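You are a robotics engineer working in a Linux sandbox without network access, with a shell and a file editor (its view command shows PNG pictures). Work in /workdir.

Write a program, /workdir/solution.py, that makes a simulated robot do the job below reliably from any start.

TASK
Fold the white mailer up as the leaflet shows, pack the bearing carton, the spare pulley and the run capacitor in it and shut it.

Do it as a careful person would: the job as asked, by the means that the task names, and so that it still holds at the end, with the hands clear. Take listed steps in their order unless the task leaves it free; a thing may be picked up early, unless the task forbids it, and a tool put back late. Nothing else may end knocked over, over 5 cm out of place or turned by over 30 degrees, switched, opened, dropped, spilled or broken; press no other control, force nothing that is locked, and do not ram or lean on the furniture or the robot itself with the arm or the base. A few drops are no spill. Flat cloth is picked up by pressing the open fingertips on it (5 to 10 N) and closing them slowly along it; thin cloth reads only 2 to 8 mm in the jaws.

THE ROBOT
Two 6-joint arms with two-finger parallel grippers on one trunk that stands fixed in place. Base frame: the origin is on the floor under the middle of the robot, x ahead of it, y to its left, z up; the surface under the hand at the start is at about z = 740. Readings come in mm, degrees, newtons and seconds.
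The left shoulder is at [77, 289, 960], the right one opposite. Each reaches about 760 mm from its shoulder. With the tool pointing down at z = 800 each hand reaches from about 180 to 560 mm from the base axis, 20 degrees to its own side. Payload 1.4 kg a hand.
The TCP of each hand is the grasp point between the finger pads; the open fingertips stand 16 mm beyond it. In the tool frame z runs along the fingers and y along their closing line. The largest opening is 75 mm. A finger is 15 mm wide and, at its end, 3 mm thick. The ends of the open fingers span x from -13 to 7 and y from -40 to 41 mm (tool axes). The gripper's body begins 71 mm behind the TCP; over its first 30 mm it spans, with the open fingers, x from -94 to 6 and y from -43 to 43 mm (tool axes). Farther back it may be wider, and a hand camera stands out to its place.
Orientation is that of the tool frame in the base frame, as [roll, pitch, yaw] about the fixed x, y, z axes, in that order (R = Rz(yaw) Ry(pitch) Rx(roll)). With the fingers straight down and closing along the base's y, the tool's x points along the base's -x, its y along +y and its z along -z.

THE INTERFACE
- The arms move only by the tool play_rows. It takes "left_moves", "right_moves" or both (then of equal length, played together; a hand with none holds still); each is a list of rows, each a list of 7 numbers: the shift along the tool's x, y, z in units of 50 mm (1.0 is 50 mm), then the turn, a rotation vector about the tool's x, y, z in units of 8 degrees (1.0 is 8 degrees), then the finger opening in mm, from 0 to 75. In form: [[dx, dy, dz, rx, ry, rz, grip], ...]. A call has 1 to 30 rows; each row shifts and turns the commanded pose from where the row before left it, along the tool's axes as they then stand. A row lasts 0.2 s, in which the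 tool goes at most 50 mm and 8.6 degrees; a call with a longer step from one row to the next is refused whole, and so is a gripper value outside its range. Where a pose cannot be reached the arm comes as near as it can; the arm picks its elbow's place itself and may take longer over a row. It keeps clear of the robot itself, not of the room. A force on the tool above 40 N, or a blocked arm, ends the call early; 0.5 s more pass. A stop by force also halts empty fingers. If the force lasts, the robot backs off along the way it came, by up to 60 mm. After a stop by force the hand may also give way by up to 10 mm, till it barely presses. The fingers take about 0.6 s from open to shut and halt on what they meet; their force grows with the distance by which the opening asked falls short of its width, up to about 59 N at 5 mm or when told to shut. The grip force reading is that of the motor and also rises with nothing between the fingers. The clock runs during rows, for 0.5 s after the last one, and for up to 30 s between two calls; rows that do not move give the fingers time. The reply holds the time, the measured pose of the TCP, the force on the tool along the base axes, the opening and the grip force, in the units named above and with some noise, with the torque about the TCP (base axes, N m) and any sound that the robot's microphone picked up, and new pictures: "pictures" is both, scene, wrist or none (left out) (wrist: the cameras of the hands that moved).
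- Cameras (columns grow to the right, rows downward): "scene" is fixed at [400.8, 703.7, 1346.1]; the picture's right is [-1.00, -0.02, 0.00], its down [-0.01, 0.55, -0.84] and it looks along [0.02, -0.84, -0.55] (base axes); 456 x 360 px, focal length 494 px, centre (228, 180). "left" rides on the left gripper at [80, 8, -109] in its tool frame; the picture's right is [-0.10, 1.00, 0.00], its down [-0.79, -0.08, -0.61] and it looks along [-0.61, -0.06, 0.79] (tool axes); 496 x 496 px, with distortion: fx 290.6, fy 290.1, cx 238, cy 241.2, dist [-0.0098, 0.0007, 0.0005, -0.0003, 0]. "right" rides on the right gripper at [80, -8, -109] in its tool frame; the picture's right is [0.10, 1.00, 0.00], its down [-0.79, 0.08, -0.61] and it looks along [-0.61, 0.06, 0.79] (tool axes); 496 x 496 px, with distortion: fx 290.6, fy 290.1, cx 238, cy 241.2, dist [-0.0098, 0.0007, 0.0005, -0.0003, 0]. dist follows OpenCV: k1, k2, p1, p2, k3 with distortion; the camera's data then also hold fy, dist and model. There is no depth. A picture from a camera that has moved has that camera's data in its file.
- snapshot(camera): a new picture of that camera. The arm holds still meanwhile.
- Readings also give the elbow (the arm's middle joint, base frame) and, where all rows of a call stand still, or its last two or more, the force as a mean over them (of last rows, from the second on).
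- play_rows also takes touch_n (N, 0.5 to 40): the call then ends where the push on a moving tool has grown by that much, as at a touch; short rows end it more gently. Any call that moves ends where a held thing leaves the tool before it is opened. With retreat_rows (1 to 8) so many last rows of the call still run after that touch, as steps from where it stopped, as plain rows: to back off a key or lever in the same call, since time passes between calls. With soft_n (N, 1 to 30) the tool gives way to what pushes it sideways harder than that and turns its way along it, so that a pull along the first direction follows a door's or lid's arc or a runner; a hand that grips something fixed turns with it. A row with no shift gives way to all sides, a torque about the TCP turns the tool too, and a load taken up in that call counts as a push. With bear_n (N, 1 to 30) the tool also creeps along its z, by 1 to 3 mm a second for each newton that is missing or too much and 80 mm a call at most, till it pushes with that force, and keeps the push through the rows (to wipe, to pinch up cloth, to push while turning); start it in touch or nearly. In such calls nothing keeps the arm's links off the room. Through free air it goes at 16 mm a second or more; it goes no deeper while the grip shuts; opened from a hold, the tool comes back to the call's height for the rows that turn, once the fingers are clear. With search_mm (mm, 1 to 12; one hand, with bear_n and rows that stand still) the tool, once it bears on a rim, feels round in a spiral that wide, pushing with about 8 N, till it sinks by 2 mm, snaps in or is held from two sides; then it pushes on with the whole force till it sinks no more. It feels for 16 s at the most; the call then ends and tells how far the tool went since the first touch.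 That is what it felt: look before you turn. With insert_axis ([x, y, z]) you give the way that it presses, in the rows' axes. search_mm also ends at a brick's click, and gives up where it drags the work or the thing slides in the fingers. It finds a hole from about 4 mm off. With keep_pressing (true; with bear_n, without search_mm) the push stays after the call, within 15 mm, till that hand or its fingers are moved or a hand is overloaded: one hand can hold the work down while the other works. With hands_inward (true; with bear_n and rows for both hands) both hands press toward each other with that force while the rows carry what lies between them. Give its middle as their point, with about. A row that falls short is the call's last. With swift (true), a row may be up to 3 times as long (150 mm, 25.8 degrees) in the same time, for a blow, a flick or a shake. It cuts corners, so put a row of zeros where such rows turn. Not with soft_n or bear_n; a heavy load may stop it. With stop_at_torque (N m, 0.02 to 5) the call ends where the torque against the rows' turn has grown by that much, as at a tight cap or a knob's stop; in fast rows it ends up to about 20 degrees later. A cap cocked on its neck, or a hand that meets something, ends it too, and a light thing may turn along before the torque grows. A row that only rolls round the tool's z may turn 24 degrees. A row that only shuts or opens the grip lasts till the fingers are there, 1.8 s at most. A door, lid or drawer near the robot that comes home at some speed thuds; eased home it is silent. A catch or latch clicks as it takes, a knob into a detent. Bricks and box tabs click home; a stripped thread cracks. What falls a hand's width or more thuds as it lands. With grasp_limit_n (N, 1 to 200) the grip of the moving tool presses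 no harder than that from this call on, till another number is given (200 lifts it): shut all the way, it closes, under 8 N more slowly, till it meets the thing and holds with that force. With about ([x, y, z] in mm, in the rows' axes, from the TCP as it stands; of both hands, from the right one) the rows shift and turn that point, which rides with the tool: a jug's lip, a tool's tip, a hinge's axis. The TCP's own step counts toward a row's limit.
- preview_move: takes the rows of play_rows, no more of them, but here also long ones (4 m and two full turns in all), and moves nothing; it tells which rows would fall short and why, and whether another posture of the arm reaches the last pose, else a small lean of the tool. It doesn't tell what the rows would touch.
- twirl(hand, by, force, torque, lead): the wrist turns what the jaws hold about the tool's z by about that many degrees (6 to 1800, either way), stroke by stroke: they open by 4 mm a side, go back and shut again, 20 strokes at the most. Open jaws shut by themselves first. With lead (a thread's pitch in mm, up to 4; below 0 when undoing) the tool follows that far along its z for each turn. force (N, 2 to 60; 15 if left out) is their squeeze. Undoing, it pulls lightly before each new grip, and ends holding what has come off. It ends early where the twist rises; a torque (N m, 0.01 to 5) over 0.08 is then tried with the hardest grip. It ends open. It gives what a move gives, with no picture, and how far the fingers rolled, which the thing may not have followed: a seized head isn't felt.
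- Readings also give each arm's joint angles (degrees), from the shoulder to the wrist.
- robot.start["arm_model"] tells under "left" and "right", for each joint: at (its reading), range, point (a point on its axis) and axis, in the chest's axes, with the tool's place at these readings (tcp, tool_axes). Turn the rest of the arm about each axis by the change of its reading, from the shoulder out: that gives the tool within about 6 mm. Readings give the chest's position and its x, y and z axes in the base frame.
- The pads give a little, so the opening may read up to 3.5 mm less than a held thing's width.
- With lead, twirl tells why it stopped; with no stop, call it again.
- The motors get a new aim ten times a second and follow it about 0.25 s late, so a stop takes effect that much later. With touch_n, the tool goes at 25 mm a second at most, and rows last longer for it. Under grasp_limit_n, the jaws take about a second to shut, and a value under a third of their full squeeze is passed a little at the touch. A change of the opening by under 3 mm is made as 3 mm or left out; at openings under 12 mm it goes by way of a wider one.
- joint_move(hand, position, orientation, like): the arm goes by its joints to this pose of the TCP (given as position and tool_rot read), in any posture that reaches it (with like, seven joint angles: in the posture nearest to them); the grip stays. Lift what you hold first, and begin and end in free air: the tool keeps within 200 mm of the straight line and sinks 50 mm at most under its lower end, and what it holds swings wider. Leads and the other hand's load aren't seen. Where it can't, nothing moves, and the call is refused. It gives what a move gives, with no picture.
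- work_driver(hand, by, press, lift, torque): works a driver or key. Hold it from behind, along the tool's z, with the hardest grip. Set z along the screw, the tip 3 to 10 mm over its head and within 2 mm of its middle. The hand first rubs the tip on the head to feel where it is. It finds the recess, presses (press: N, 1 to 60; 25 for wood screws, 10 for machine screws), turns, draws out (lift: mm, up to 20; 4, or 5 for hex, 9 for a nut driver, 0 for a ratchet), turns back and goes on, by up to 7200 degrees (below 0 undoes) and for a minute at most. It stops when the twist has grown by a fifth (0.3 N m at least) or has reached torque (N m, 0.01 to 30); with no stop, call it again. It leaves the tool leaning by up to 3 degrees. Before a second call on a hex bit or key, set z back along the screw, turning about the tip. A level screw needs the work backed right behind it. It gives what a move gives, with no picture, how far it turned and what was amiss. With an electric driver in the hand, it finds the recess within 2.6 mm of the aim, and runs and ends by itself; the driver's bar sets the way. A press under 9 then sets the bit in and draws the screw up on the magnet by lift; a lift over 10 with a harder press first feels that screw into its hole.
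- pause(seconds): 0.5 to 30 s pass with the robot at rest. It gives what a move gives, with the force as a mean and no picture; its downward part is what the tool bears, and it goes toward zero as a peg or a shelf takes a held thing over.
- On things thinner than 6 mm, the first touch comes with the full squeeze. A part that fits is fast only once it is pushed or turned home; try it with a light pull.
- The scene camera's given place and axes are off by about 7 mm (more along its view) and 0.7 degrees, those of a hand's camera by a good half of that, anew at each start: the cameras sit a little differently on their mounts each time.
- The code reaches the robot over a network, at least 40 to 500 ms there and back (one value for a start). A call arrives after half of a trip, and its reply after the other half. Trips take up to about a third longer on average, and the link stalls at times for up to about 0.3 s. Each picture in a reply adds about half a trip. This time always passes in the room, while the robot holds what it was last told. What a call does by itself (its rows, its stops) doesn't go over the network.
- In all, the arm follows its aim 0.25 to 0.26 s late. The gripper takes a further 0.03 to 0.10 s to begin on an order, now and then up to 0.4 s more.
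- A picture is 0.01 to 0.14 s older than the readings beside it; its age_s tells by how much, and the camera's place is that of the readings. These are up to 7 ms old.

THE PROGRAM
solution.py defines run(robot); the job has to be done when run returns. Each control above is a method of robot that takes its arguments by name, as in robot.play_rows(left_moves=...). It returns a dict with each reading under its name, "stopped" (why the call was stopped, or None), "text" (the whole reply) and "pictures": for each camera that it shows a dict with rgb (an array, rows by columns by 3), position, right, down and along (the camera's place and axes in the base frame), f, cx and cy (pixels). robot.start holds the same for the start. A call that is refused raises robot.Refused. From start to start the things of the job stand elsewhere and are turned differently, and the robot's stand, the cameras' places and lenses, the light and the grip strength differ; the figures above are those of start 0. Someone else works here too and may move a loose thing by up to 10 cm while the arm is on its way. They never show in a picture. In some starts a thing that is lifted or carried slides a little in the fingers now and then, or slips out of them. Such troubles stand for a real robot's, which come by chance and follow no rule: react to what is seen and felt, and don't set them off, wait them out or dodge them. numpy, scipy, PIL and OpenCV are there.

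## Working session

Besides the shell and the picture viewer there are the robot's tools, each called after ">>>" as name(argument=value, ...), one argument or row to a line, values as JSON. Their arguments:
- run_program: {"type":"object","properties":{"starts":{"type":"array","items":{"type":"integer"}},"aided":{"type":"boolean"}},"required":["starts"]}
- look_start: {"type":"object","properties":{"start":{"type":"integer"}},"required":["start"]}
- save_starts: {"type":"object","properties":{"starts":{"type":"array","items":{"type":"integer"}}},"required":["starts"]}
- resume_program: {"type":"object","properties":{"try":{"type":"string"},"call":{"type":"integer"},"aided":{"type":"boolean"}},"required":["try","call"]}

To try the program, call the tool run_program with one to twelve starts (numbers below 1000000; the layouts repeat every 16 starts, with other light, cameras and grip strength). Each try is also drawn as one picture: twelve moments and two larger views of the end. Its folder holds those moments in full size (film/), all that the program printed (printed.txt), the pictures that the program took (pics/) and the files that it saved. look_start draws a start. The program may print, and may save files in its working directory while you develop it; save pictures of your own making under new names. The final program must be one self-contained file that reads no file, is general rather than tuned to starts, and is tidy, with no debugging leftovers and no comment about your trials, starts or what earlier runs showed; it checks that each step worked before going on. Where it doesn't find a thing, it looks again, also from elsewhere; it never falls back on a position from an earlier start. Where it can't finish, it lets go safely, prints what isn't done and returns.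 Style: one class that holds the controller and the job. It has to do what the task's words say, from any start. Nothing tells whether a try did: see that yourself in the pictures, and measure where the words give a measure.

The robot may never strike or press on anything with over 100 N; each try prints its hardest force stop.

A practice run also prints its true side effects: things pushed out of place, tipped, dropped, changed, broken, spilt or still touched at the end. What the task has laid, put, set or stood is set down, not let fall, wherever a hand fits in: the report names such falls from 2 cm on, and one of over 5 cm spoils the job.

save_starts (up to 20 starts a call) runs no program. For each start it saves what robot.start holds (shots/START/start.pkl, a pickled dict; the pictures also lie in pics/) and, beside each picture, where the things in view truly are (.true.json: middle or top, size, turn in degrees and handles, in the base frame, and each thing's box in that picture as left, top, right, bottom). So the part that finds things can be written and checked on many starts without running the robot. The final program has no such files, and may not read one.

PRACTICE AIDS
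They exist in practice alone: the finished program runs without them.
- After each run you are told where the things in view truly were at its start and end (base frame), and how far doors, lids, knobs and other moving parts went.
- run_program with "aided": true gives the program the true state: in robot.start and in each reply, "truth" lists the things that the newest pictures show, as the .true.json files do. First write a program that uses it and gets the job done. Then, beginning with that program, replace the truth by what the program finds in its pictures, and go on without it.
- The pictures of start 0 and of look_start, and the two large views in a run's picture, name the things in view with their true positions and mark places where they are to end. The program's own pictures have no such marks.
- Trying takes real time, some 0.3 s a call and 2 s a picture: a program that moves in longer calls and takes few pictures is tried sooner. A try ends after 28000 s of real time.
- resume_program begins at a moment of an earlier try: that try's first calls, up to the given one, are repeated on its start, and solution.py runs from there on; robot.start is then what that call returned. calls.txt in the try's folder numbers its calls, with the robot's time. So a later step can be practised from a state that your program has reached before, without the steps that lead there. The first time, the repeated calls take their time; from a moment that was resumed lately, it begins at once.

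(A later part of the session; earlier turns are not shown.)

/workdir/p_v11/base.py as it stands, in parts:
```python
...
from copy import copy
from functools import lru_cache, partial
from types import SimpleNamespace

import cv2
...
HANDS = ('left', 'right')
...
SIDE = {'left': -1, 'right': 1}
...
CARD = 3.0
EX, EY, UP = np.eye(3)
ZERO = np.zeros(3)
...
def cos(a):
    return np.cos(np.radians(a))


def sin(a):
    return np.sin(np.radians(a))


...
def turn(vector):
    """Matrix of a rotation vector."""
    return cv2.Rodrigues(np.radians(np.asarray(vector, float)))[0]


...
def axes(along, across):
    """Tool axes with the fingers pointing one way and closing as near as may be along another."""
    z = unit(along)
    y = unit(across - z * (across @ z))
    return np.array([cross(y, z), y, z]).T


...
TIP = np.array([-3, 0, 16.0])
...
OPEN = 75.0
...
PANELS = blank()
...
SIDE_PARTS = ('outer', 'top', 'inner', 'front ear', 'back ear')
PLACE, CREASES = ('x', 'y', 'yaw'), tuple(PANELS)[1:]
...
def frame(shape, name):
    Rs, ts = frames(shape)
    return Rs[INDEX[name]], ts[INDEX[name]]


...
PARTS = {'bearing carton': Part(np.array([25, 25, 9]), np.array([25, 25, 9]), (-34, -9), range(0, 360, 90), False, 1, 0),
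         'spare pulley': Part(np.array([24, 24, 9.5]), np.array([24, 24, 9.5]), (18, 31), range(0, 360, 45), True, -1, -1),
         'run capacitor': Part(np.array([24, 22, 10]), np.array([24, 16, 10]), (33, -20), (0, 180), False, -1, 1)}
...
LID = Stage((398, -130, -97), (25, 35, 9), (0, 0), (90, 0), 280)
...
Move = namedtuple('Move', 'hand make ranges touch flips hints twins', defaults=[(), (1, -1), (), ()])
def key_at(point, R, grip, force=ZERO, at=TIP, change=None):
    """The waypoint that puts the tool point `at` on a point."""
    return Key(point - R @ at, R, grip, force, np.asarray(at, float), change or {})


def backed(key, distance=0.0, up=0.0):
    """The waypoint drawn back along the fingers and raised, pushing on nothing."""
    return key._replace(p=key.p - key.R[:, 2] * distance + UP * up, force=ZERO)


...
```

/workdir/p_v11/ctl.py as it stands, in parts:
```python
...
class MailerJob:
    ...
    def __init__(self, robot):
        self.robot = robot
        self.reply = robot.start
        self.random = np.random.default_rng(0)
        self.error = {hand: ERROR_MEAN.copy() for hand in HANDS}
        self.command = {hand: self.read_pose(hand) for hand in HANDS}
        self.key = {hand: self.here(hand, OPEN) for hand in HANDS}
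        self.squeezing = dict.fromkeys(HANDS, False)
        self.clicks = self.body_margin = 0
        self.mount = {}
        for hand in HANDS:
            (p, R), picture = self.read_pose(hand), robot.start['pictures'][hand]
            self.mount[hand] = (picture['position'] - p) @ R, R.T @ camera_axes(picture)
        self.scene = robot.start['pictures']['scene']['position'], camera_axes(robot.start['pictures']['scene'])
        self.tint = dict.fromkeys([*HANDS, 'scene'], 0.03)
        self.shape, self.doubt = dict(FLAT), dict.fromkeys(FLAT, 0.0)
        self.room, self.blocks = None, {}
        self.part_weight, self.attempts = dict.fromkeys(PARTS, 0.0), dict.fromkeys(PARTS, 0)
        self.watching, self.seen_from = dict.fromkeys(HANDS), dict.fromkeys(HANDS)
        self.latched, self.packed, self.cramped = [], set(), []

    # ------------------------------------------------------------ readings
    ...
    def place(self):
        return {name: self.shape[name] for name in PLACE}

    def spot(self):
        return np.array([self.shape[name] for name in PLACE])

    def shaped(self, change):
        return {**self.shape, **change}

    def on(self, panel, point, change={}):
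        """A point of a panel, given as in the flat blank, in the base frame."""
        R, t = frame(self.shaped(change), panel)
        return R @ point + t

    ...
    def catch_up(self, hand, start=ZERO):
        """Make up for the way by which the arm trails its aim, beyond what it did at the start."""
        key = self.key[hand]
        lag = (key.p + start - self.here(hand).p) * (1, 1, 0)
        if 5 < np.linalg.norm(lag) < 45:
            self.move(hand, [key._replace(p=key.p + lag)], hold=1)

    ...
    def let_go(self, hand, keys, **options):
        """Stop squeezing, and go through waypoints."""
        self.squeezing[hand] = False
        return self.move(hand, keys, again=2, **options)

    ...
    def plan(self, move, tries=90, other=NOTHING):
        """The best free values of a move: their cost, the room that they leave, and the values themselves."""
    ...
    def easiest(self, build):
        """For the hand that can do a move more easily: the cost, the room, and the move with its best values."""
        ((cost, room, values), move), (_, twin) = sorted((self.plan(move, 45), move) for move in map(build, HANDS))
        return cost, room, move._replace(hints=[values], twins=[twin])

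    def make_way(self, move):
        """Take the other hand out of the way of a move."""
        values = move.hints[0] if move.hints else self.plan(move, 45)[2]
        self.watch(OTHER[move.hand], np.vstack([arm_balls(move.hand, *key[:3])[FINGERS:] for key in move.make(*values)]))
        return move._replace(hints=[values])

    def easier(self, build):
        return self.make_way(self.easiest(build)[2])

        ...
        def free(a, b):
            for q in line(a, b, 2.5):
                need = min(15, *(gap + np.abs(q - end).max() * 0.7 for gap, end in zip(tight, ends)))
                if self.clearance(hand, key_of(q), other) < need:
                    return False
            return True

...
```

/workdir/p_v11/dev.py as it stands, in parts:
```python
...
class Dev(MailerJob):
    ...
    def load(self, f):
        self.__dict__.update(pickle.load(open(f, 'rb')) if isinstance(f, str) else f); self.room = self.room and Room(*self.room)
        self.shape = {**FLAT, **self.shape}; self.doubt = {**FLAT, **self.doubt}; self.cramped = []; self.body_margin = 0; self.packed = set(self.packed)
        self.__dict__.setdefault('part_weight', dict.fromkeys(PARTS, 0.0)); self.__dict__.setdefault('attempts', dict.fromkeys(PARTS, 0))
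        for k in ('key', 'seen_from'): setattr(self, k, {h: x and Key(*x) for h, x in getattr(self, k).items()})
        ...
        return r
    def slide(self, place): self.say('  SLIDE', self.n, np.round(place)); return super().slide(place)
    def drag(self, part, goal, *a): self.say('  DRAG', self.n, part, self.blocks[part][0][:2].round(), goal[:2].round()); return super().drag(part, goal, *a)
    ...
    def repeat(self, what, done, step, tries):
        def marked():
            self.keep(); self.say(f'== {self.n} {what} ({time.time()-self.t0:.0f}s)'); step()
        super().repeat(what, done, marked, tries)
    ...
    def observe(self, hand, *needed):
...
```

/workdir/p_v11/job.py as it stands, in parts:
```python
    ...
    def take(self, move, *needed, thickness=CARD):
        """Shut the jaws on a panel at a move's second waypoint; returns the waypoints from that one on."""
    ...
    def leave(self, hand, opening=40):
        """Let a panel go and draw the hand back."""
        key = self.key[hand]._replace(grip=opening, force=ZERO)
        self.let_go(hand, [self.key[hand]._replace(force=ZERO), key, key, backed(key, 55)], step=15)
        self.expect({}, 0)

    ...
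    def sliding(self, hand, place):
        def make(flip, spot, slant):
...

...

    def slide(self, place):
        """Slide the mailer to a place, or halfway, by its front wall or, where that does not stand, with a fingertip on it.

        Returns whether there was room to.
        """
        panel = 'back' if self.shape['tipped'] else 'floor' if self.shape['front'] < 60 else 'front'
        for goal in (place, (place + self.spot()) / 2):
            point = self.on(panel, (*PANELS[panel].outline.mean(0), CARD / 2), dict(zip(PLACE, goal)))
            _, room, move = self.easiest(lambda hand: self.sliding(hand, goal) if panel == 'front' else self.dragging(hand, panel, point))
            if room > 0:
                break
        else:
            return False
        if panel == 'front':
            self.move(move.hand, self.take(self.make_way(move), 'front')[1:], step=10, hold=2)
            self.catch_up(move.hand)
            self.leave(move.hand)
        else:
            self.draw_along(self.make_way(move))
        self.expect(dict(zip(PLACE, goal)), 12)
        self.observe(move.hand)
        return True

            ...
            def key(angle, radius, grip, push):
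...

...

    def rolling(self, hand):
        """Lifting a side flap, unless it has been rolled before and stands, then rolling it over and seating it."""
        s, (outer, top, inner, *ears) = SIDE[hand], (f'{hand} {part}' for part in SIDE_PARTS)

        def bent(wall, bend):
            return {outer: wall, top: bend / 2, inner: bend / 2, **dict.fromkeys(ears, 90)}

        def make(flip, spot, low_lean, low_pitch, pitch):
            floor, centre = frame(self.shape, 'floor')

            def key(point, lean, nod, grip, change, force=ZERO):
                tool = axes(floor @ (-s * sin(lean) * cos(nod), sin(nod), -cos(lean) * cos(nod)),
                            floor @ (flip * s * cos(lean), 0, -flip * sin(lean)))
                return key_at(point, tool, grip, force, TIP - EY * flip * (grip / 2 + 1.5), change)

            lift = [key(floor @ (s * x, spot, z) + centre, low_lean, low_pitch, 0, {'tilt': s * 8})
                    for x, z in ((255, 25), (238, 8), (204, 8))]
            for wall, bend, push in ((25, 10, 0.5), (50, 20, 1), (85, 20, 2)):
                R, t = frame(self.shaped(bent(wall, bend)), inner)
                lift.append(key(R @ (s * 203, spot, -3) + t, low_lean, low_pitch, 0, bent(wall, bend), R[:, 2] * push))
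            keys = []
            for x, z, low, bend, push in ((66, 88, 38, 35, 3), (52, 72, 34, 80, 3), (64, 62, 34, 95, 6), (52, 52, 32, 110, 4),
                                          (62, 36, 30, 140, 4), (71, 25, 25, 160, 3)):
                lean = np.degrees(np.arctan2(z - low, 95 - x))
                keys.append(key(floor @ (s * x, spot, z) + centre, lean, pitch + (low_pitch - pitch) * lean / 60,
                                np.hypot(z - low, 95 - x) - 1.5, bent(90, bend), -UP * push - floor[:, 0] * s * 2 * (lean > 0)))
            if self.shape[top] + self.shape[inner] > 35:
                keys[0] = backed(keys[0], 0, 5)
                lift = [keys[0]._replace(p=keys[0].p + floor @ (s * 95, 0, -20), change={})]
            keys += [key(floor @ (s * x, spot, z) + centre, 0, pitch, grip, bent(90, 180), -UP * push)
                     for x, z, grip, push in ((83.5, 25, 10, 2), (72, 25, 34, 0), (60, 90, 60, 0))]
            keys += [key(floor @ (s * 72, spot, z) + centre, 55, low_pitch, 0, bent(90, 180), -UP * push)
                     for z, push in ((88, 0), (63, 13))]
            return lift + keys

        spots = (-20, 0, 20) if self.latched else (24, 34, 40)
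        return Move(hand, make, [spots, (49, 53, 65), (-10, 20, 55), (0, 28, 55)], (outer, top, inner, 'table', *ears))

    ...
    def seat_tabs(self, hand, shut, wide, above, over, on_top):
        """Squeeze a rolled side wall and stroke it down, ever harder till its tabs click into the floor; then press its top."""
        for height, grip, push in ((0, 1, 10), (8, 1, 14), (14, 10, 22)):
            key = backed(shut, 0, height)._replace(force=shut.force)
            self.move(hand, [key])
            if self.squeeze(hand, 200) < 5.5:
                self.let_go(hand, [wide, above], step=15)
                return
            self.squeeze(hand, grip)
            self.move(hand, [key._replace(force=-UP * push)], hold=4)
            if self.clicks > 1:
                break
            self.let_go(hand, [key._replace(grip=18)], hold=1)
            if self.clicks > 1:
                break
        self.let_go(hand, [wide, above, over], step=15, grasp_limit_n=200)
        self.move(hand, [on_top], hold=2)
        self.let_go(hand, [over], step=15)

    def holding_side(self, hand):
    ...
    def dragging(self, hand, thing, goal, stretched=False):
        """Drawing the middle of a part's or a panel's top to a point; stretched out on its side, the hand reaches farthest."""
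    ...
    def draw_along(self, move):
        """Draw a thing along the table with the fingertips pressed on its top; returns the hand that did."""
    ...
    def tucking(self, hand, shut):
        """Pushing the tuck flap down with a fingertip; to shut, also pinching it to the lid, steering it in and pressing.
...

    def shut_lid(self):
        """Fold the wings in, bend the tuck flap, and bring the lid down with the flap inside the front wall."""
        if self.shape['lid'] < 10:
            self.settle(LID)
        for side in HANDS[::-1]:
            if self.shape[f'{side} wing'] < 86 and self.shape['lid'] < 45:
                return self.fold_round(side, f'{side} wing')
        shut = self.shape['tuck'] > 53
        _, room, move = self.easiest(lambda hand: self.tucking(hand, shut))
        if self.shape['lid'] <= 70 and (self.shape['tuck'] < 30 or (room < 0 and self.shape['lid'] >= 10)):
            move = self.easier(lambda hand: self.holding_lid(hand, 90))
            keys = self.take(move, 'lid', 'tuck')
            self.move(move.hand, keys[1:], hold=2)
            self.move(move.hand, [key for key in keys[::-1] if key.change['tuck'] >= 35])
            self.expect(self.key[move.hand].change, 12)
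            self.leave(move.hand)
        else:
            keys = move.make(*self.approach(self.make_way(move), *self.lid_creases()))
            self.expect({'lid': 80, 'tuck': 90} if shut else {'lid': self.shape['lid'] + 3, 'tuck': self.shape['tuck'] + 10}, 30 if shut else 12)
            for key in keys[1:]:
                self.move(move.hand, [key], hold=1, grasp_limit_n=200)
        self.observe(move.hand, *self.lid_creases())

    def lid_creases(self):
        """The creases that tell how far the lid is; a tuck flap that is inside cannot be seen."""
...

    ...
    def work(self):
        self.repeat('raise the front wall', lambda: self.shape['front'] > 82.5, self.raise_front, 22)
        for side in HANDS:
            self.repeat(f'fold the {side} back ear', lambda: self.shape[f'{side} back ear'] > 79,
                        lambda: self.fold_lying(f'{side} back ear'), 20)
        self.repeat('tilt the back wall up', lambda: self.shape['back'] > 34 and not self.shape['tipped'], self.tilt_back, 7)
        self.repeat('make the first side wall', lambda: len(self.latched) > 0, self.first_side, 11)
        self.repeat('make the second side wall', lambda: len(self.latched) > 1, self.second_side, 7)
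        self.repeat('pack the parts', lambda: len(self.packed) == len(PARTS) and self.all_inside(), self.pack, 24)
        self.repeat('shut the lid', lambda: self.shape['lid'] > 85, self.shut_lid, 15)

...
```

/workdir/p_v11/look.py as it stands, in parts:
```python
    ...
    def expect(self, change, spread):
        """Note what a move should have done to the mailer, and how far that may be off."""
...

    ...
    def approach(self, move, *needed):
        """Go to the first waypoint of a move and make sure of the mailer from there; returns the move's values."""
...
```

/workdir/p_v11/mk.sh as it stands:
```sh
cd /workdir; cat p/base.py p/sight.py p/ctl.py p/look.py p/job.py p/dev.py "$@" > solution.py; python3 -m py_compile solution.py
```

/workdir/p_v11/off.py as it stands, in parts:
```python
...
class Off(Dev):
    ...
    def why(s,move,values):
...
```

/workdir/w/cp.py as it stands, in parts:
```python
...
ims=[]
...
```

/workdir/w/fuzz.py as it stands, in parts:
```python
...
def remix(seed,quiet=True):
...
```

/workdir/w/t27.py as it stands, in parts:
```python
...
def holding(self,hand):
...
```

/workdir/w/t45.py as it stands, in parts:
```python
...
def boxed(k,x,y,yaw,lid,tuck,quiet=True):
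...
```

```bash
cd /workdir && cat > w/t46.py <<'EOF'
exec(open('/workdir/w/t45.py').read().split("if __name__")[0])
for x,y,yaw,lid,tuck in ((316,-171,-93,22,73),(300,-150,-97,30,80),(330,-150,-97,45,80)):
    c=boxed(0,x,y,yaw,lid,tuck); goal=np.array([390,-140,-97.])
    for h in HANDS:
        m=c.sliding(h,goal)._replace(ranges=[(-66,0,66),(-80,0,80)]); r=c.plan(m,200); print(x,lid,h,np.round(r[:2]),np.round(r[2])); c.why(m,r[2])
c=boxed(0,316,-171,-93,22,73); m=c.tucking('right',True); r=c.plan(m,200); print('tuck',np.round(r[2])); c.why(m,r[2])
EOF
python3 w/t46.py 2>&1 | cut -c1-150; sed -n '/^def arm_balls/,/^def body_balls/p' p/base.py; sed -n '/^def _panels/,/^SIDE_PARTS/p;/^PANELS/,/^SIDE_PARTS/p' p/base.py | head -50
```

```text
316 22 left [1009.   -0.] [  1. -24. -64.]
     [-50.  30.  47. -43. -39.  22.] room 13 {'lt/b-35': -4}
     [-55.  40.  37. -46. -34.  18.] room 4 {'lt/b-24': -1, 'table': 2}
     [-52.  40.  35. -43. -38.  21.] room 13 {'lt/b-24': -1, 'table': 2}
     [-48.  41.  33. -39. -41.  25.] room 22 {'li/b-24': -1, 'table': 2}
     [-45.  42.  30. -34. -45.  28.] room 32 {'li/b-24': -1, 'table': 2}
     [-42.  43.  27. -29. -48.  32.] room 40 {'lt/b-24': -1, 'table': 2}
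316 22 right [1646.    1.] [ 1. 61. -4.]
     [ 14.  -7.  51.  48.  -4. 107.] room 11 {'rw/b-30': -3}
     [ 13.   3.  58.  31.  -4. 106.] room 12 {'tuck/b11': -3}
     [ 14.   7.  54.  32.  -4. 108.] room 10 {'tuck/b11': -3}
     [ 15.  10.  50.  33.  -4. 110.] room 8 {'tuck/b11': -3}
     [ 16.  14.  45.  34.  -4. 112.] room 6 {'tuck/b11': -3}
     [ 17.  17.  40.  35.  -4. 114.] room 4 {'tuck/b11': -3}
300 30 left [3338.   -3.] [  1. -66. -55.]
     [-51.  29.  44. -28. -37.  31.] room 14 {'lfe/b-32': -7}
     [-47.  31.  40. -24. -39.  34.] room 25 {'lfe/b-32': -7}
     [-45.  33.  36. -20. -41.  36.] room 34 {'lfe/b-32': -7}
     [-42.  35.  32. -16. -43.  39.] room 43 {'lfe/b-32': -7}
     [-39.  37.  27. -11. -45.  42.] room 43 {'lfe/b-32': -7}
300 30 right [3005.   -2.] [ -1. -66. -21.]
     [ 59.  42.  -5.  73.  -8. -23.] room 15 {'lw/b-18': 1, 'arm': -57}
     [ 58.  44.   5.  61.  -8. -24.] room 16 {'lo/b-10': -6, 'arm': -11}
     [ 55.  47.  -0.  63.  -9. -26.] room 25 {'lo/b-10': -6, 'arm': -14}
     [ 53.  50.  -6.  66. -10. -29.] room 22 {'lo/b-10': -6, 'arm': -7}
     [ 51.  53. -12.  68. -11. -31.] room 20 {'lo/b-10': -6, 'arm': -2}
     [ 49.  56. -19.  71. -11. -33.] room 17 {'lo/b-10': -6}
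330 45 left [3323.   -2.] [  1. -66. -55.]
     [-47.  32.  39. -23. -40.  34.] room 28 {'lfe/b-32': -6}
     [-45.  33.  36. -20. -41.  36.] room 34 {'lfe/b-32': -6}
     [-43.  34.  33. -17. -42.  38.] room 40 {'lfe/b-32': -6}
     [-41.  36.  30. -14. -44.  40.] room 44 {'lfe/b-32': -6}
     [-39.  37.  27. -11. -45.  42.] room 43 {'lfe/b-32': -6}
330 45 right [3268.   -2.] [-1. 63. 55.]
     [ -9.  14.  63.  17.  55. -93.] room 6 {'ri/b-12': -6}
     [ -7.  15.  60.  16.  55. -91.] room 14 {'ri/b-12': -6}
     [ -6.  17.  57.  16.  55. -89.] room 21 {'ri/b-12': -6}
     [ -5.  19.  54.  15.  55. -87.] room 28 {'ri/b-12': -6}
     [ -4.  21.  51.  16.  55. -85.] room 33 {'ri/b-12': -6}
tuck [ -1. -35.  10.]
     [ 50.  18.  24.  49. -15. -36.] room 38 {'arm': 2}
     [ 65.  20.  45.  20. -39. -20.] room -9 {'lfe/b-29': 5, 'plank': -10}
     [ 51.  16.  17.  65.  -6. -36.] room 23 {'arm': -4}
def arm_balls(hand, p, R, grip):
    """The whole arm as balls (x, y, z, radius): fingers, hand, wrist, forearm."""
    c = chain(hand, joints(hand, p, R)[0])
    finger = FINGER + (0, grip / 2, 0, 0)
    tool = np.vstack([finger, finger * (1, -1, 1, 1), HAND])
    tool[:, :3] = tool[:, :3] @ R.T + p
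    links = [(*c.wrist, 36), (*c.wrist + 62 * c.wrist_axis, 34), (*(c.wrist + c.forearm) / 2, 36), (*c.forearm, 38)]
    links += [(*(c.forearm + (c.elbow - c.forearm) * t), 36) for t in (0.2, 0.4, 0.6, 0.8, 1)]
    return np.vstack([tool, links])


def body_balls(hand, q):
PANELS = blank()
INDEX = {name: i for i, name in enumerate(PANELS)}
BORDERS = np.array([borders(panel.outline) for panel in PANELS.values()])
# A shape is the mailer's place on the table, its tilt (right side up), whether it has tipped onto its back (0 or 1)
# and the angle of each crease.
SIDE_PARTS = ('outer', 'top', 'inner', 'front ear', 'back ear')
```

```bash
cd /workdir && cat > w/t47.py <<'EOF'
exec(open('/workdir/w/fuzz.py').read().split("if __name__")[0])
k,c=remix(int(sys.argv[1]),False); print(k,c.spot().round(),{n[0]:c.blocks[n][0][:2].round() for n in PARTS}, 'room',np.round(c.room.origin),np.round(c.room[2:]))
old=c.slide
def sl(p): print('SLIDE from',c.spot().round(),'to',p,'front',c.shape['front']); r=old(p); print('   ->',r,c.spot().round()); return r
c.slide=sl
try: c.repeat('front', lambda: c.shape['front'] > 82.5, c.raise_front, int(sys.argv[2]))
except Stuck as e: print(e)
EOF
(timeout 200 python3 w/t47.py 10 5 > /tmp/a10.txt 2>&1 &) ; timeout 200 python3 w/t47.py 14 4 > /tmp/a14.txt 2>&1; sleep 20; for f in /tmp/a10.txt /tmp/a14.txt; do awk '/^     \[/{n++; if(n>2) next} !/^     \[/{n=0} {print}' $f | cut -c1-170 | head -34; echo; done
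```

```text
12 [311.  89. -85.] {'b': array([490., 332.]), 's': array([395., 461.]), 'r': array([537., 401.])} room [271.  70. 740.] [-678.  298.  -92.  358. -262.]
== 2 front (0s)
SLIDE from [311.  89. -85.] to [332.  120.  -84.6] front 0.0
  SLIDE 2 [332. 120. -85.]
  plan r dragging [ 0.  17.9] 0 [ 0. 22. 22.]
   -> True [332. 120. -85.]
  plan l pinching [207.5  -0.1] (-1, -1) [60.  19.8 36.7]
     [-50.  37.  37.  30.   4.  34.] room -0 {}
     [-32.  66.  -9.  70. -10.  70.] room 1 {}
TROUBLE front no room pinching
== 14 front (5s)
  DRAG 14 bearing carton [490. 332.] [475. 497.]
  plan l fetching [ 0.  18.5] 0 [35.  0.  0.]
SLIDE from [332. 120. -85.] to [332.  180.  -84.6] front 0.0
  SLIDE 25 [332. 180. -85.]
  plan r dragging [0.  9.7] 0 [ 0. 22. 22.]
   -> True [332. 180. -85.]
  plan l pinching [78.3  2. ] (-1, -1) [43.5 23.7 38.6]
== 45 front (19s)
  plan l pinching [78.4  2. ] (-1, -1) [44.7 23.9 38.6]
== 51 front (23s)
SLIDE from [332. 180. -85.] to [356. 120. -52.] front 62
  SLIDE 51 [356. 120. -52.]
   -> False [332. 180. -85.]
  plan r overbending [1855.3   -6.9] -1 [29.7 50.  32.  19.3]
     [ 41. 100. -75.  76.  75. -27.] room -7 {'ro/b6': -9, 'table': -6}
TROUBLE front no room overbending
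== 55 front (33s)
SLIDE from [332. 180. -85.] to [356. 120. -52.] front 62
  SLIDE 55 [356. 120. -52.]
   -> False [332. 180. -85.]
  plan r overbending [1855.3   -6.9] -1 [29.7 50.  32.  19.4]
     [ 41. 100. -75.  76.  75. -27.] room -7 {'ro/b6': -9, 'table': -6}
TROUBLE front no room overbending

2 [ 305. -366. -110.] {'b': array([ 541., -204.]), 's': array([ 610., -241.]), 'r': array([ 587., -136.])} room [ 319. -343.  740.] [-632.  312. -198.  308. -212.]
== 2 front (0s)
  plan r pinching [25.4  4.7] (1, -1) [46.7 25.  42. ]
== 13 front (3s)
  plan r pinching [25.4  4.7] (1, -1) [46.6 25.  42. ]
== 19 front (6s)
  DRAG 19 bearing carton [ 541. -204.] [457. -33.]
  plan r dragging [ 0.  20.4] 0 [ 0. 22. 22.]
SLIDE from [ 305. -366. -110.] to [ 348. -255. -156.] front 62
  SLIDE 28 [ 348. -255. -156.]
   -> False [ 305. -366. -110.]
  plan r overbending [7688.9  -16.3] -1 [-60.   27.4  28.1  26.7]
     [-17.  -9.  58.  38.  28. -86.] room 3 {'plank': 4}
     [-15.  67.  -9.  88.  32. -88.] room -3 {}
TROUBLE front no room overbending
== 31 front (16s)
SLIDE from [ 305. -366. -110.] to [ 348. -255. -156.] front 62
  SLIDE 31 [ 348. -255. -156.]
   -> False [ 305. -366. -110.]
  plan r overbending [7688.8  -16.2] -1 [-60.   27.2  28.3  26.8]
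     [-16.  -9.  58.  38.  27. -86.] room 3 {'plank': 4}
     [-15.  67.  -9.  88.  32. -88.] room -3 {}
TROUBLE front no room overbending
could not front: no room overbending
```

```bash
cd /workdir && python3 - <<'EOF'
import re
p='p/job.py'; s=open(p).read()
a=s.index("    def slide(self, place):"); b=s.index("        self.expect(dict(zip(PLACE, goal)), 12)")
s=s[:a]+'''    def steering(self, hand, place):
        """Sliding and turning the mailer with the tips of the open fingers pressed on its floor."""
        def make(flip, heading, lean):
            keys = []
            for spot in np.linspace(self.spot(), place, 5):
                change = dict(zip(PLACE, spot))
                floor, centre = frame(self.shaped(change), 'floor')
                tool = floor @ turn(UP * (flip + heading)) @ axes(EX * sin(lean) - UP * cos(lean), EY)
                keys.append(key_at(centre + UP * 2, tool, OPEN, -UP * 8, TIP + 10 * EX, change))
            return [backed(keys[0], 20, 40), *keys, backed(keys[-1], 20, 40)]

        return Move(hand, make, [(-45, 0, 45), (14, 22, 31)], ('floor', 'table'), range(0, 360, 90))

    def slide(self, place):
        """Slide the mailer to a place, or halfway, by its front wall or, failing that, with fingertips on it.

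        Returns whether there was room to.
        """
        def drawing(hand, goal):
            panel = 'back' if self.shape['tipped'] else 'floor'
            return self.dragging(hand, panel, self.on(panel, (*PANELS[panel].outline.mean(0), CARD / 2), dict(zip(PLACE, goal))))

        ways = [drawing if self.shape['tipped'] or self.shape['front'] < 60 else self.sliding]
        if not self.shape['tipped'] and not self.latched:
            ways.append(self.steering)
        for build, goal in product(ways, (place, (place + self.spot()) / 2)):
            _, room, move = self.easiest(lambda hand: build(hand, goal))
            if room > 0:
                break
        else:
            return False
        if build == self.sliding:
            self.move(move.hand, self.take(self.make_way(move), 'front')[1:], step=10, hold=2)
            self.catch_up(move.hand)
            self.leave(move.hand)
        else:
            self.draw_along(self.make_way(move))
'''+s[b:]

# side_key
old=s[s.index("    def rolling(self, hand):"):s.index("            lift = [key(floor @ (s * x, spot, z) + centre, low_lean")]
new='''    def side_key(self, hand, flip, point, lean, nod, grip, change, force=ZERO):
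        """The inner fingertip at a point, the hand leaning out over its own side wall and nodding to the front."""
        s, floor = SIDE[hand], frame(self.shape, 'floor')[0]
        tool = axes(floor @ (-s * sin(lean) * cos(nod), sin(nod), -cos(lean) * cos(nod)),
                    floor @ (flip * s * cos(lean), 0, -flip * sin(lean)))
        return key_at(point, tool, grip, force, TIP - EY * flip * (grip / 2 + 1.5), change)

    def pressing(self, hand, change={}):
        """Pressing the top of a rolled side wall down with the side of the shut fingers."""
        def make(flip, spot, nod):
            return [self.side_key(hand, flip, self.on('floor', (SIDE[hand] * 72, spot, z)), 55, nod, 0, change, -UP * push)
                    for z, push in ((88, 0), (63, 13))]

        return Move(hand, make, [(-25, 0, 20), (-10, 20, 55)], [f'{hand} {part}' for part in SIDE_PARTS])

    def rolling(self, hand):
        """Lifting a side flap, unless it has been rolled before and stands, then rolling it over and seating it."""
        s, (outer, top, inner, *ears) = SIDE[hand], (f'{hand} {part}' for part in SIDE_PARTS)

        def bent(wall, bend):
            return {outer: wall, top: bend / 2, inner: bend / 2, **dict.fromkeys(ears, 90)}

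        def make(flip, spot, low_lean, low_pitch, pitch):
            (floor, centre), key = frame(self.shape, 'floor'), partial(self.side_key, hand, flip)
'''
s=s.replace(old,new)
old=s[s.index("            keys += [key(floor @ (s * 72, spot, z) + centre, 55"):s.index("        spots = (-20, 0, 20) if self.latched")]
s=s.replace(old,"            return lift + keys + self.pressing(hand, bent(90, 180)).make(flip, spot, low_pitch)\n\n")
s=s.replace('''        """Squeeze a rolled side wall and stroke it down, ever harder till its tabs click into the floor; then press its top."""
''','''        """Squeeze a rolled side wall and stroke it down, ever harder till its tabs click into the floor; then press its top.

        A wall that does not go home at once is noted, to be pressed again later.
        """
''')
s=s.replace('''        self.move(hand, [on_top], hold=2)
        self.let_go(hand, [over], step=15)
''','''        if not self.move(hand, [on_top], hold=2) or height > 0:
            self.stiff_walls.add(hand)
        self.let_go(hand, [over], step=15)

    def press_wall(self):
        """Press a wall that went home stiffly right down, now that the mailer needs no holding."""
        move = self.make_way(self.pressing(self.stiff_walls.pop()))
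        over, on_top = move.make(*self.approach(move))
        self.expect(self.place(), 8)
        self.move(move.hand, [on_top, on_top._replace(force=on_top.force * 1.4)], hold=3, again=1)
        self.let_go(move.hand, [over, backed(over, 20, 20)], step=15)
        self.observe(move.hand)
''')
s=s.replace('''        self.repeat('pack the parts',''','''        self.repeat('press the side walls home', lambda: not self.stiff_walls, self.press_wall, 3)
        self.repeat('pack the parts',''')
s=s.replace('''    def shut_lid(self):''','''    def shoving(self, hand):
        """Pushing the mailer away from the robot by the outside of its front wall, which a half shut lid leaves free."""
        def make(flip, slant, lean, roll):
            floor = frame(self.shape, 'floor')[0]
            x, _, yaw = self.spot() - LID.place
            start = self.on('front', (np.clip(-yaw, -15, 15), -92, -5))
            tool = axes(floor @ (sin(slant) * cos(lean), sin(lean), -cos(slant) * cos(lean)), floor[:, 1] * flip) @ turn(UP * roll)
            keys = [key_at(start + way, tool, 0, floor[:, 1] * push, TIP, dict(zip(PLACE, self.spot() + way * (push > 0))))
                    for way, push in ((floor[:, 1] * -12, 0), (ZERO, 2), (floor[:, 1] * min(-x, 55), 2))]
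            last = keys[-1]._replace(p=keys[-1].p - floor[:, 1] * 20, force=ZERO)
            return [backed(keys[0], 45), *keys, last, backed(last, 45)]

        return Move(hand, make, [(-65, 0, 65), (0, 18, 35), (-40, 0, 40)], ('front',))

    def shove(self):
        move = self.easier(self.shoving)
        keys = move.make(*self.approach(move))
        self.expect({**keys[-1].change, 'yaw': self.shape['yaw']}, 20)
        self.move(move.hand, keys[1:-2], hold=1)
        self.move(move.hand, keys[-2:])
        self.observe(move.hand, *self.lid_creases())

    def shut_lid(self):''')
s=s.replace('''        _, room, move = self.easiest(lambda hand: self.tucking(hand, shut))
        if self.shape['lid'] <= 70''','''        _, room, move = self.easiest(lambda hand: self.tucking(hand, shut))
        if room < 1 and self.shape['lid'] >= 10 and self.shape['x'] < LID.place[0] - 30:
            return self.shove()
        if self.shape['lid'] <= 70''')
s=s.replace("self.shut_lid, 15)","self.shut_lid, 18)")
open(p,'w').write(s)
p='p/base.py'; s=open(p).read()
s=s.replace("from functools import lru_cache, partial\n","from functools import lru_cache, partial\nfrom itertools import product\n"); open(p,'w').write(s)
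p='p/ctl.py'; s=open(p).read()
s=s.replace("        self.latched, self.packed, self.cramped = [], set(), []\n","        self.latched, self.stiff_walls, self.packed, self.cramped = [], set(), set(), []\n"); open(p,'w').write(s)
p='p/dev.py'; s=open(p).read()
s=s.replace("self.__dict__.setdefault('part_weight'","self.__dict__.setdefault('stiff_walls', set()); self.__dict__.setdefault('part_weight'"); open(p,'w').write(s)
EOF
sed -n '/^def key_at/,$p' p/base.py | head -40; diff <(sed -n '/def rolling/,/def roll_side/p' p_v11/job.py) <(sed -n '/def rolling/,/def roll_side/p' p/job.py)
cat > w/t46.py <<'EOF'
exec(open('/workdir/w/t45.py').read().split("if __name__")[0])
for x,y,yaw,lid,tuck in ((316,-171,-93,22,73),(300,-150,-97,30,80),(330,-150,-97,45,80),(290,-150,-110,35,75),(320,140,-84,40,60),(340,-120,-80,55,85),(355,-150,-97,30,75)):
    c=boxed(0,x,y,yaw,lid,tuck); out=[]
    for h in HANDS:
        m=c.shoving(h); r=c.plan(m,90); out.append(f'{h} {np.round(r[:2])} {np.round(r[2])}')
    print(x,y,yaw,lid,*out,'tuck',round(c.easiest(lambda h:c.tucking(h,True))[1]),'press',[round(c.plan(c.pressing(h),45)[1]) for h in HANDS])
EOF
python3 w/t46.py 2>&1 | cut -c1-170
```

```text
def key_at(point, R, grip, force=ZERO, at=TIP, change=None):
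    """The waypoint that puts the tool point `at` on a point."""
    return Key(point - R @ at, R, grip, force, np.asarray(at, float), change or {})


def backed(key, distance=0.0, up=0.0):
    """The waypoint drawn back along the fingers and raised, pushing on nothing."""
    return key._replace(p=key.p - key.R[:, 2] * distance + UP * up, force=ZERO)


def between(keys, step, angle=5, force=3, grip=8):
    """Waypoints in small steps from the first key on through the others."""
    path = []
    for a, b in zip(keys, keys[1:]):
        w = turn_of(a.R.T @ b.R)
        count = int(np.ceil(max(1, np.linalg.norm(b.p - a.p) / step, np.linalg.norm(w) / angle,
                                np.linalg.norm(b.force - a.force) / force, abs(b.grip - a.grip) / grip)))
        for t in np.arange(1, count + 1) / count:
            path.append(b._replace(p=a.p + (b.p - a.p) * t, R=a.R @ turn(w * t), grip=a.grip + (b.grip - a.grip) * t,
                                   force=a.force + (b.force - a.force) * t))
    return path

9,15c9
<             floor, centre = frame(self.shape, 'floor')
< 
<             def key(point, lean, nod, grip, change, force=ZERO):
<                 tool = axes(floor @ (-s * sin(lean) * cos(nod), sin(nod), -cos(lean) * cos(nod)),
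<                             floor @ (flip * s * cos(lean), 0, -flip * sin(lean)))
<                 return key_at(point, tool, grip, force, TIP - EY * flip * (grip / 2 + 1.5), change)
< 
---
>             (floor, centre), key = frame(self.shape, 'floor'), partial(self.side_key, hand, flip)
32,34c26
<             keys += [key(floor @ (s * 72, spot, z) + centre, 55, low_pitch, 0, bent(90, 180), -UP * push)
<                      for z, push in ((88, 0), (63, 13))]
<             return lift + keys
---
>             return lift + keys + self.pressing(hand, bent(90, 180)).make(flip, spot, low_pitch)
316 -171 -93 22 left [490.   1.] [ 1.  8.  5. -3.] right [178.   3.] [-1. -6.  5. -2.] tuck -9 press [1, 0]
300 -150 -97 30 left [3925.   -6.] [-1. 43.  2. 25.] right [1267.   -1.] [-1. 33.  0.  1.] tuck -12 press [1, 0]
330 -150 -97 45 left [576.   2.] [ 1.  6. 13. -9.] right [543.   2.] [-1. -3. 12. -4.] tuck -4 press [1, 0]
290 -150 -110 35 left [4721.   -9.] [ 1. 62.  0. 15.] right [660.   1.] [-1. 41.  5. -7.] tuck -8 press [1, -14]
320 140 -84 40 left [10397.   -12.] [  1.  60.   0. -28.] right [6849.   -9.] [ -1. -57.  10.  -5.] tuck -7 press [0, 1]
340 -120 -80 55 left [3149.   -6.] [ 1.  5.  6. -4.] right [2963.   -6.] [ -1. -32.  16.  -4.] tuck -2 press [0, 0]
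355 -150 -97 30 left [85.  3.] [ 1. 28. 17.  7.] right [12.  6.] [ -1.  26.   8. -23.] tuck 1 press [1, 1]
```

```bash
cd /workdir && cat > w/t48.py <<'EOF'
exec(open('/workdir/w/t45.py').read().split("if __name__")[0])
for x,y,yaw,lid,tuck,h in ((300,-150,-97,30,80,'right'),(320,140,-84,40,60,'left'),(340,-120,-80,55,85,'right'),(330,-150,-97,45,80,'right')):
    c=boxed(0,x,y,yaw,lid,tuck); m=c.shoving(h); r=c.plan(m,90); print(x,y,yaw,lid,np.round(r[2])); c.why(m,r[2])
c=boxed(0,380,-150,-97,0,0); c.shape.update({'left wing':0,'right wing':0})
for h in HANDS: m=c.pressing(h); r=c.plan(m,90); print('press',np.round(r[:2]),np.round(r[2])); c.why(m,r[2])
EOF
python3 w/t48.py 2>&1 | cut -c1-150; sed -n '/^FINGER\b/,/^def arm_balls/p' p/base.py | head -30
```

```text
300 -150 -97 30 [-1. 35.  2.  8.]
     [ 61.  45.   5.  73. -15. -10.] room 6 {'tuck/b6': 0, 'plank': 0, 'arm': -8}
     [ 59.  46.  13.  63. -16. -12.] room -1 {'li/b-1': -3, 'plank': -2}
     [ 57.  47.  12.  63. -19. -14.] room 6 {'lw/b6': -4}
     [ 49.  50.   3.  65. -22. -21.] room 22 {'lw/b6': -4}
     [ 52.  49.   7.  65. -19. -18.] room 22 {'lfe/b-1': 2}
     [ 54.  48.  -2.  75. -18. -16.] room 13 {'arm': -9}
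320 140 -84 40 [  1.  60.   0. -28.]
     [  8.  12.  65.  16. -61.  66.] room 1 {'tuck/b-1': -1, 'plank': 5}
     [ -4.  18.  71. -16. -59.  42.] room 3 {'lw/b2': -15}
     [ -3.  19.  67. -15. -59.  44.] room 12 {'lw/b2': -14}
     [ -1.  25.  53.  -4. -59.  48.] room 28 {'lw/b2': -14}
     [ -2.  23.  59.  -6. -60.  46.] room 26 {'tuck/b1': -16}
     [  7.  19.  54.  19. -61.  65.] room 21 {'tuck/b-1': -1}
340 -120 -80 55 [  1. -19.  10.   5.]
     [ 23.   8.  66.   0.  16. 112.] room 5 {'tuck/b-24': -9}
     [ 22.  10.  63.  -1.  16. 112.] room 6 {'tuck/b-24': -8}
     [ 20.  19.  50.   4.  17. 109.] room 9 {'tuck/b-24': -8}
     [ 21.  16.  55.   4.  17. 109.] room 9 {'tuck/b-24': -2}
330 -150 -97 45 [-1. -3. 12. -4.]
     [ 52.   3.  48.  30.  -9. -35.] room 10 {'plank': -1}
     [ 51.  12.  51.  18.  -8. -37.] room 3 {'tuck/b6': 5, 'plank': 2}
     [ 48.  13.  49.  17.  -9. -40.] room 9 {'tuck/b6': -2}
     [ 39.  19.  41.  18.  -8. -49.] room 31 {'tuck/b6': -2}
press [ 0. 17.] [ 1.  0. 20.]
press [0. 7.] [-1.  0. 20.]
FINGER = finger_balls()
NOTHING = np.zeros((0, 4))
FINGERS = 2 * len(FINGER)
HAND = np.array([(x, y, -87, 19) for x in (-76, -44, -12) for y in (-25, 0, 25)]
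                + [(-44, 0, -118, 33), (-44, 0, -145, 33), (*CAMERA, 19), (50, 0, -114, 12), (20, 0, -118, 14)])


def arm_balls(hand, p, R, grip):
```

```bash
cd /workdir && python3 - <<'EOF'
p='p/job.py'; s=open(p).read()
a=s.index("    def shoving(self, hand):"); b=s.index("    def shut_lid(self):")
s=s[:a]+'''    def shoving(self, hand):
        """Pushing the mailer away from the robot by the outside of its front wall; a half shut lid may give way to the hand."""
        def make(flip, slant, lean, roll):
            floor, (x, _, yaw) = frame(self.shape, 'floor')[0], self.spot() - LID.place
            start, ahead = self.on('front', (np.clip(-yaw, -15, 15), -92, -5)), floor[:, 1]
            tool = axes(floor @ (sin(slant) * cos(lean), sin(lean), -cos(slant) * cos(lean)), ahead * flip) @ turn(UP * roll)
            keys = [key_at(start + ahead * (way - gap), tool, 0, ahead * 2 * (gap == 0), TIP,
                           dict(zip(PLACE, self.spot() + ahead * way), lid=max(self.shape['lid'] - 25, 5)))
                    for way, gap in ((0, 8), (0, 0), (min(-x, 55), 0), (min(-x, 55), 18))]
            return [backed(keys[0], 45), *keys, backed(keys[-1], 45)]

        return Move(hand, make, [(-65, 0, 65), (0, 18, 35), (-40, 0, 40)], ('front',))

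    def shove(self):
        move = self.easier(self.shoving)
        keys = move.make(*self.approach(move))
        self.expect({**keys[-1].change, 'lid': self.shape['lid']}, 20)
        self.move(move.hand, keys[1:-2], hold=1)
        self.move(move.hand, keys[-2:])
        self.observe(move.hand, *self.lid_creases())

'''+s[b:]
open(p,'w').write(s)
EOF
python3 w/t46.py 2>&1 | cut -c1-130; (timeout 280 python3 w/fuzz.py "[3,7,10,14]" 2>&1 | cut -c1-520)
```

```text
316 -171 -93 22 left [7. 7.] [  1.  16.   2. -11.] right [7. 9.] [-1.  9.  1. -1.] tuck -9 press [1, 0]
300 -150 -97 30 left [18.  6.] [  1.  55.   0. -13.] right [72.  2.] [-1. 14.  0.  6.] tuck -12 press [1, 0]
330 -150 -97 45 left [45.  6.] [ 1.  4.  9. -1.] right [3. 7.] [-1. 11.  8. -3.] tuck -4 press [1, 0]
290 -150 -110 35 left [19.  6.] [  1.  57.   6. -15.] right [31.  5.] [-1. 26.  0. -3.] tuck -8 press [1, -14]
320 140 -84 40 left [20.  7.] [ 1. 17.  3.  0.] right [ 9. 10.] [ -1. -30.   6.   6.] tuck -7 press [0, 1]
340 -120 -80 55 left [360.   2.] [ 1. -2. 16.  1.] right [156.   1.] [ -1. -33.  16.  -3.] tuck -2 press [0, 0]
355 -150 -97 30 left [ 1. 12.] [ 1.  8. 12.  1.] right [ 1. 11.] [-1.  3. 13.  7.] tuck 0 press [1, 1]
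7 15 ok 356 73s slide[332,120,-92] TROUBLE raise the front wall: no room pinching drag b 373>427 drag s 425>511 slide[332,270,-92] slide[364,165,-44] slide[388,210,-84] slide[396,135,-84] | l:pinching-3
3 12 ok 372 128s slide[332,105,-91] TROUBLE raise the front wall: no room pinching drag s 498>540 slide[332,75,-91] drag r 520>415 TROUBLE raise the front wall: no room pinching slide[332,285,-91] slide[364,165,-44] slide[388,210,-84] slide[396,135,-84] | l:pinching-4 l:pinching-5
10 12 ok 384 68s slide[332,120,-85] TROUBLE raise the front wall: no room pinching drag b 480>506HOP slide[332,180,-85] slide[356,120,-52] slide[412,180,-68] TROUBLE make the first side wall: the right hand has no room drag s 427>468 slide[364,210,-88] slide[396,135,-84] | l:pinching0 l:pinching2 l:pinching2 l:lifting2
14 2 ok 359 42s drag b 534>523 slide[348,-255,-156] drag b 523>587 drag r 590>628 slide[388,-150,-96] drag r 628>488 | 
```

```bash
cd /workdir && cat p/xall.py p/xf.py p/mk.sh w/s.sh w/v.sh
```

```text
def exp(c):
    try: c.survey(); c.work(); c.say('DONE')
    except Stuck as e: c.say('STUCK', e)
    c.hands_off()
    for h in HANDS: c.watch(h)
def exp(c):
    here = np.r_[c.robot.start['left_position'], c.robot.start['right_position']]
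    k = min(range(16), key=lambda k: np.abs(here - np.r_[[pickle.load(open(f'/workdir/shots/{k}/start.pkl', 'rb'))[h + '_position'] for h in HANDS]].ravel()).sum())
    c.say('LAYOUT', k)
    if k == 2: c.ABORT = {0: 1}
    if k == 9: PARTS['run capacitor'] = PARTS['run capacitor']._replace(slot=(33, -37))
    try: c.survey(); c.work(); c.say('DONE')
    except Stuck as e: c.say('STUCK', e)
    c.hands_off()
    for h in HANDS: c.watch(h)
cd /workdir; cat p/base.py p/sight.py p/ctl.py p/look.py p/job.py p/dev.py "$@" > solution.py; python3 -m py_compile solution.py
# s.sh run from to [width]
sed 's/  */ /g; s/\[ /[/g; s/\.\([] ]\)/\1/g; s,\.0\b,,g; s/ (the readings.*//; s/; the commanded.*//; s/the force on the tool passed its limit at//; s/stopped in row/row/; s/ hand)/)/; s/front=/f=/; s/back=/b=/' /workdir/runs/$1/out.txt | awk -v a=$2 -v b=$3 '{if($2+0>0 && $1!="plan")n=$2+0; if(n>=a && n<=b) print}' | grep -v '^==' | cut -c1-${4:-150}
cat $1/out.txt | sed "s/ {.*}//; s/front=.. back=.. //; s/shut_lid:[0-9]* //" | awk '/^  T/{printf "%s", $0; next} /^   at/{sub(/at [0-9]+/,""); sub(/turn \[[^]]*\]/,""); print; next} {print}' | tr -s ' ' | cut -c1-170
```

```bash
cd /workdir && awk '$2>1180' runs/075_start95/calls.txt | awk '{printf "%s:%s:%s ", $1,int($2),substr($4,1,1)}' | cut -c1-1500
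```

```text
462:1184:p 463:1184:s 464:1185:s 465:1186:p 466:1188:p 467:1189:p 468:1190:p 469:1192:p 470:1192:s 471:1192:s 472:1199:p 473:1206:p 474:1208:p 475:1212:p 476:1215:p 477:1218:p 478:1218:s 479:1218:s 480:1225:p 481:1229:p 482:1229:s 483:1229:s 484:1230:p 485:1233:p 486:1234:p 487:1235:p 488:1236:p 489:1236:s 490:1236:s 491:1243:p 492:1250:p 493:1253:p 494:1257:p 495:1260:p 496:1264:p 497:1264:s 498:1265:s 499:1272:p 500:1272:s 501:1278:p 502:1278:s 503:1286:p 504:1286:s 505:1299:p 506:1301:p 507:1301:s 508:1301:s 509:1305:p 510:1306:p 511:1307:p 512:1312:p 513:1316:p 514:1319:p 515:1319:s 516:1319:s 517:1327:p 518:1327:s 519:1333:p 520:1333:s 521:1341:p 522:1342:s 523:1351:p 524:1357:p 525:1357:s 526:1357:s 527:1364:p 528:1364:s 529:1369:p 530:1369:s 531:1377:p 532:1378:s 533:1386:p 534:1388:p 535:1390:p 536:1391:p 537:1392:p 538:1394:p 539:1395:p 540:1396:p 541:1398:p 542:1400:p 543:1400:s 544:1401:s 545:1409:p 546:1411:p 547:1411:s 548:1417:p 549:1417:s 550:1428:p 551:1433:p 552:1433:s 553:1453:p 554:1454:p 555:1454:s 556:1454:s 557:1458:p 558:1458:s 559:1459:s 560:1462:p 561:1463:p 562:1465:p 563:1466:p 564:1467:p 565:1470:p 566:1471:p 567:1473:j 568:1474:p 569:1476:p 570:1477:p 571:1480:p 572:1482:p 573:1483:p 574:1486:p 575:1486:s 576:1486:s 577:1492:p 578:1492:s 579:1496:p 580:1496:s 581:1505:p 
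```

```bash
cd /workdir && python3 w/cp.py 075_start95 532 559
```

```text
(no output)
```

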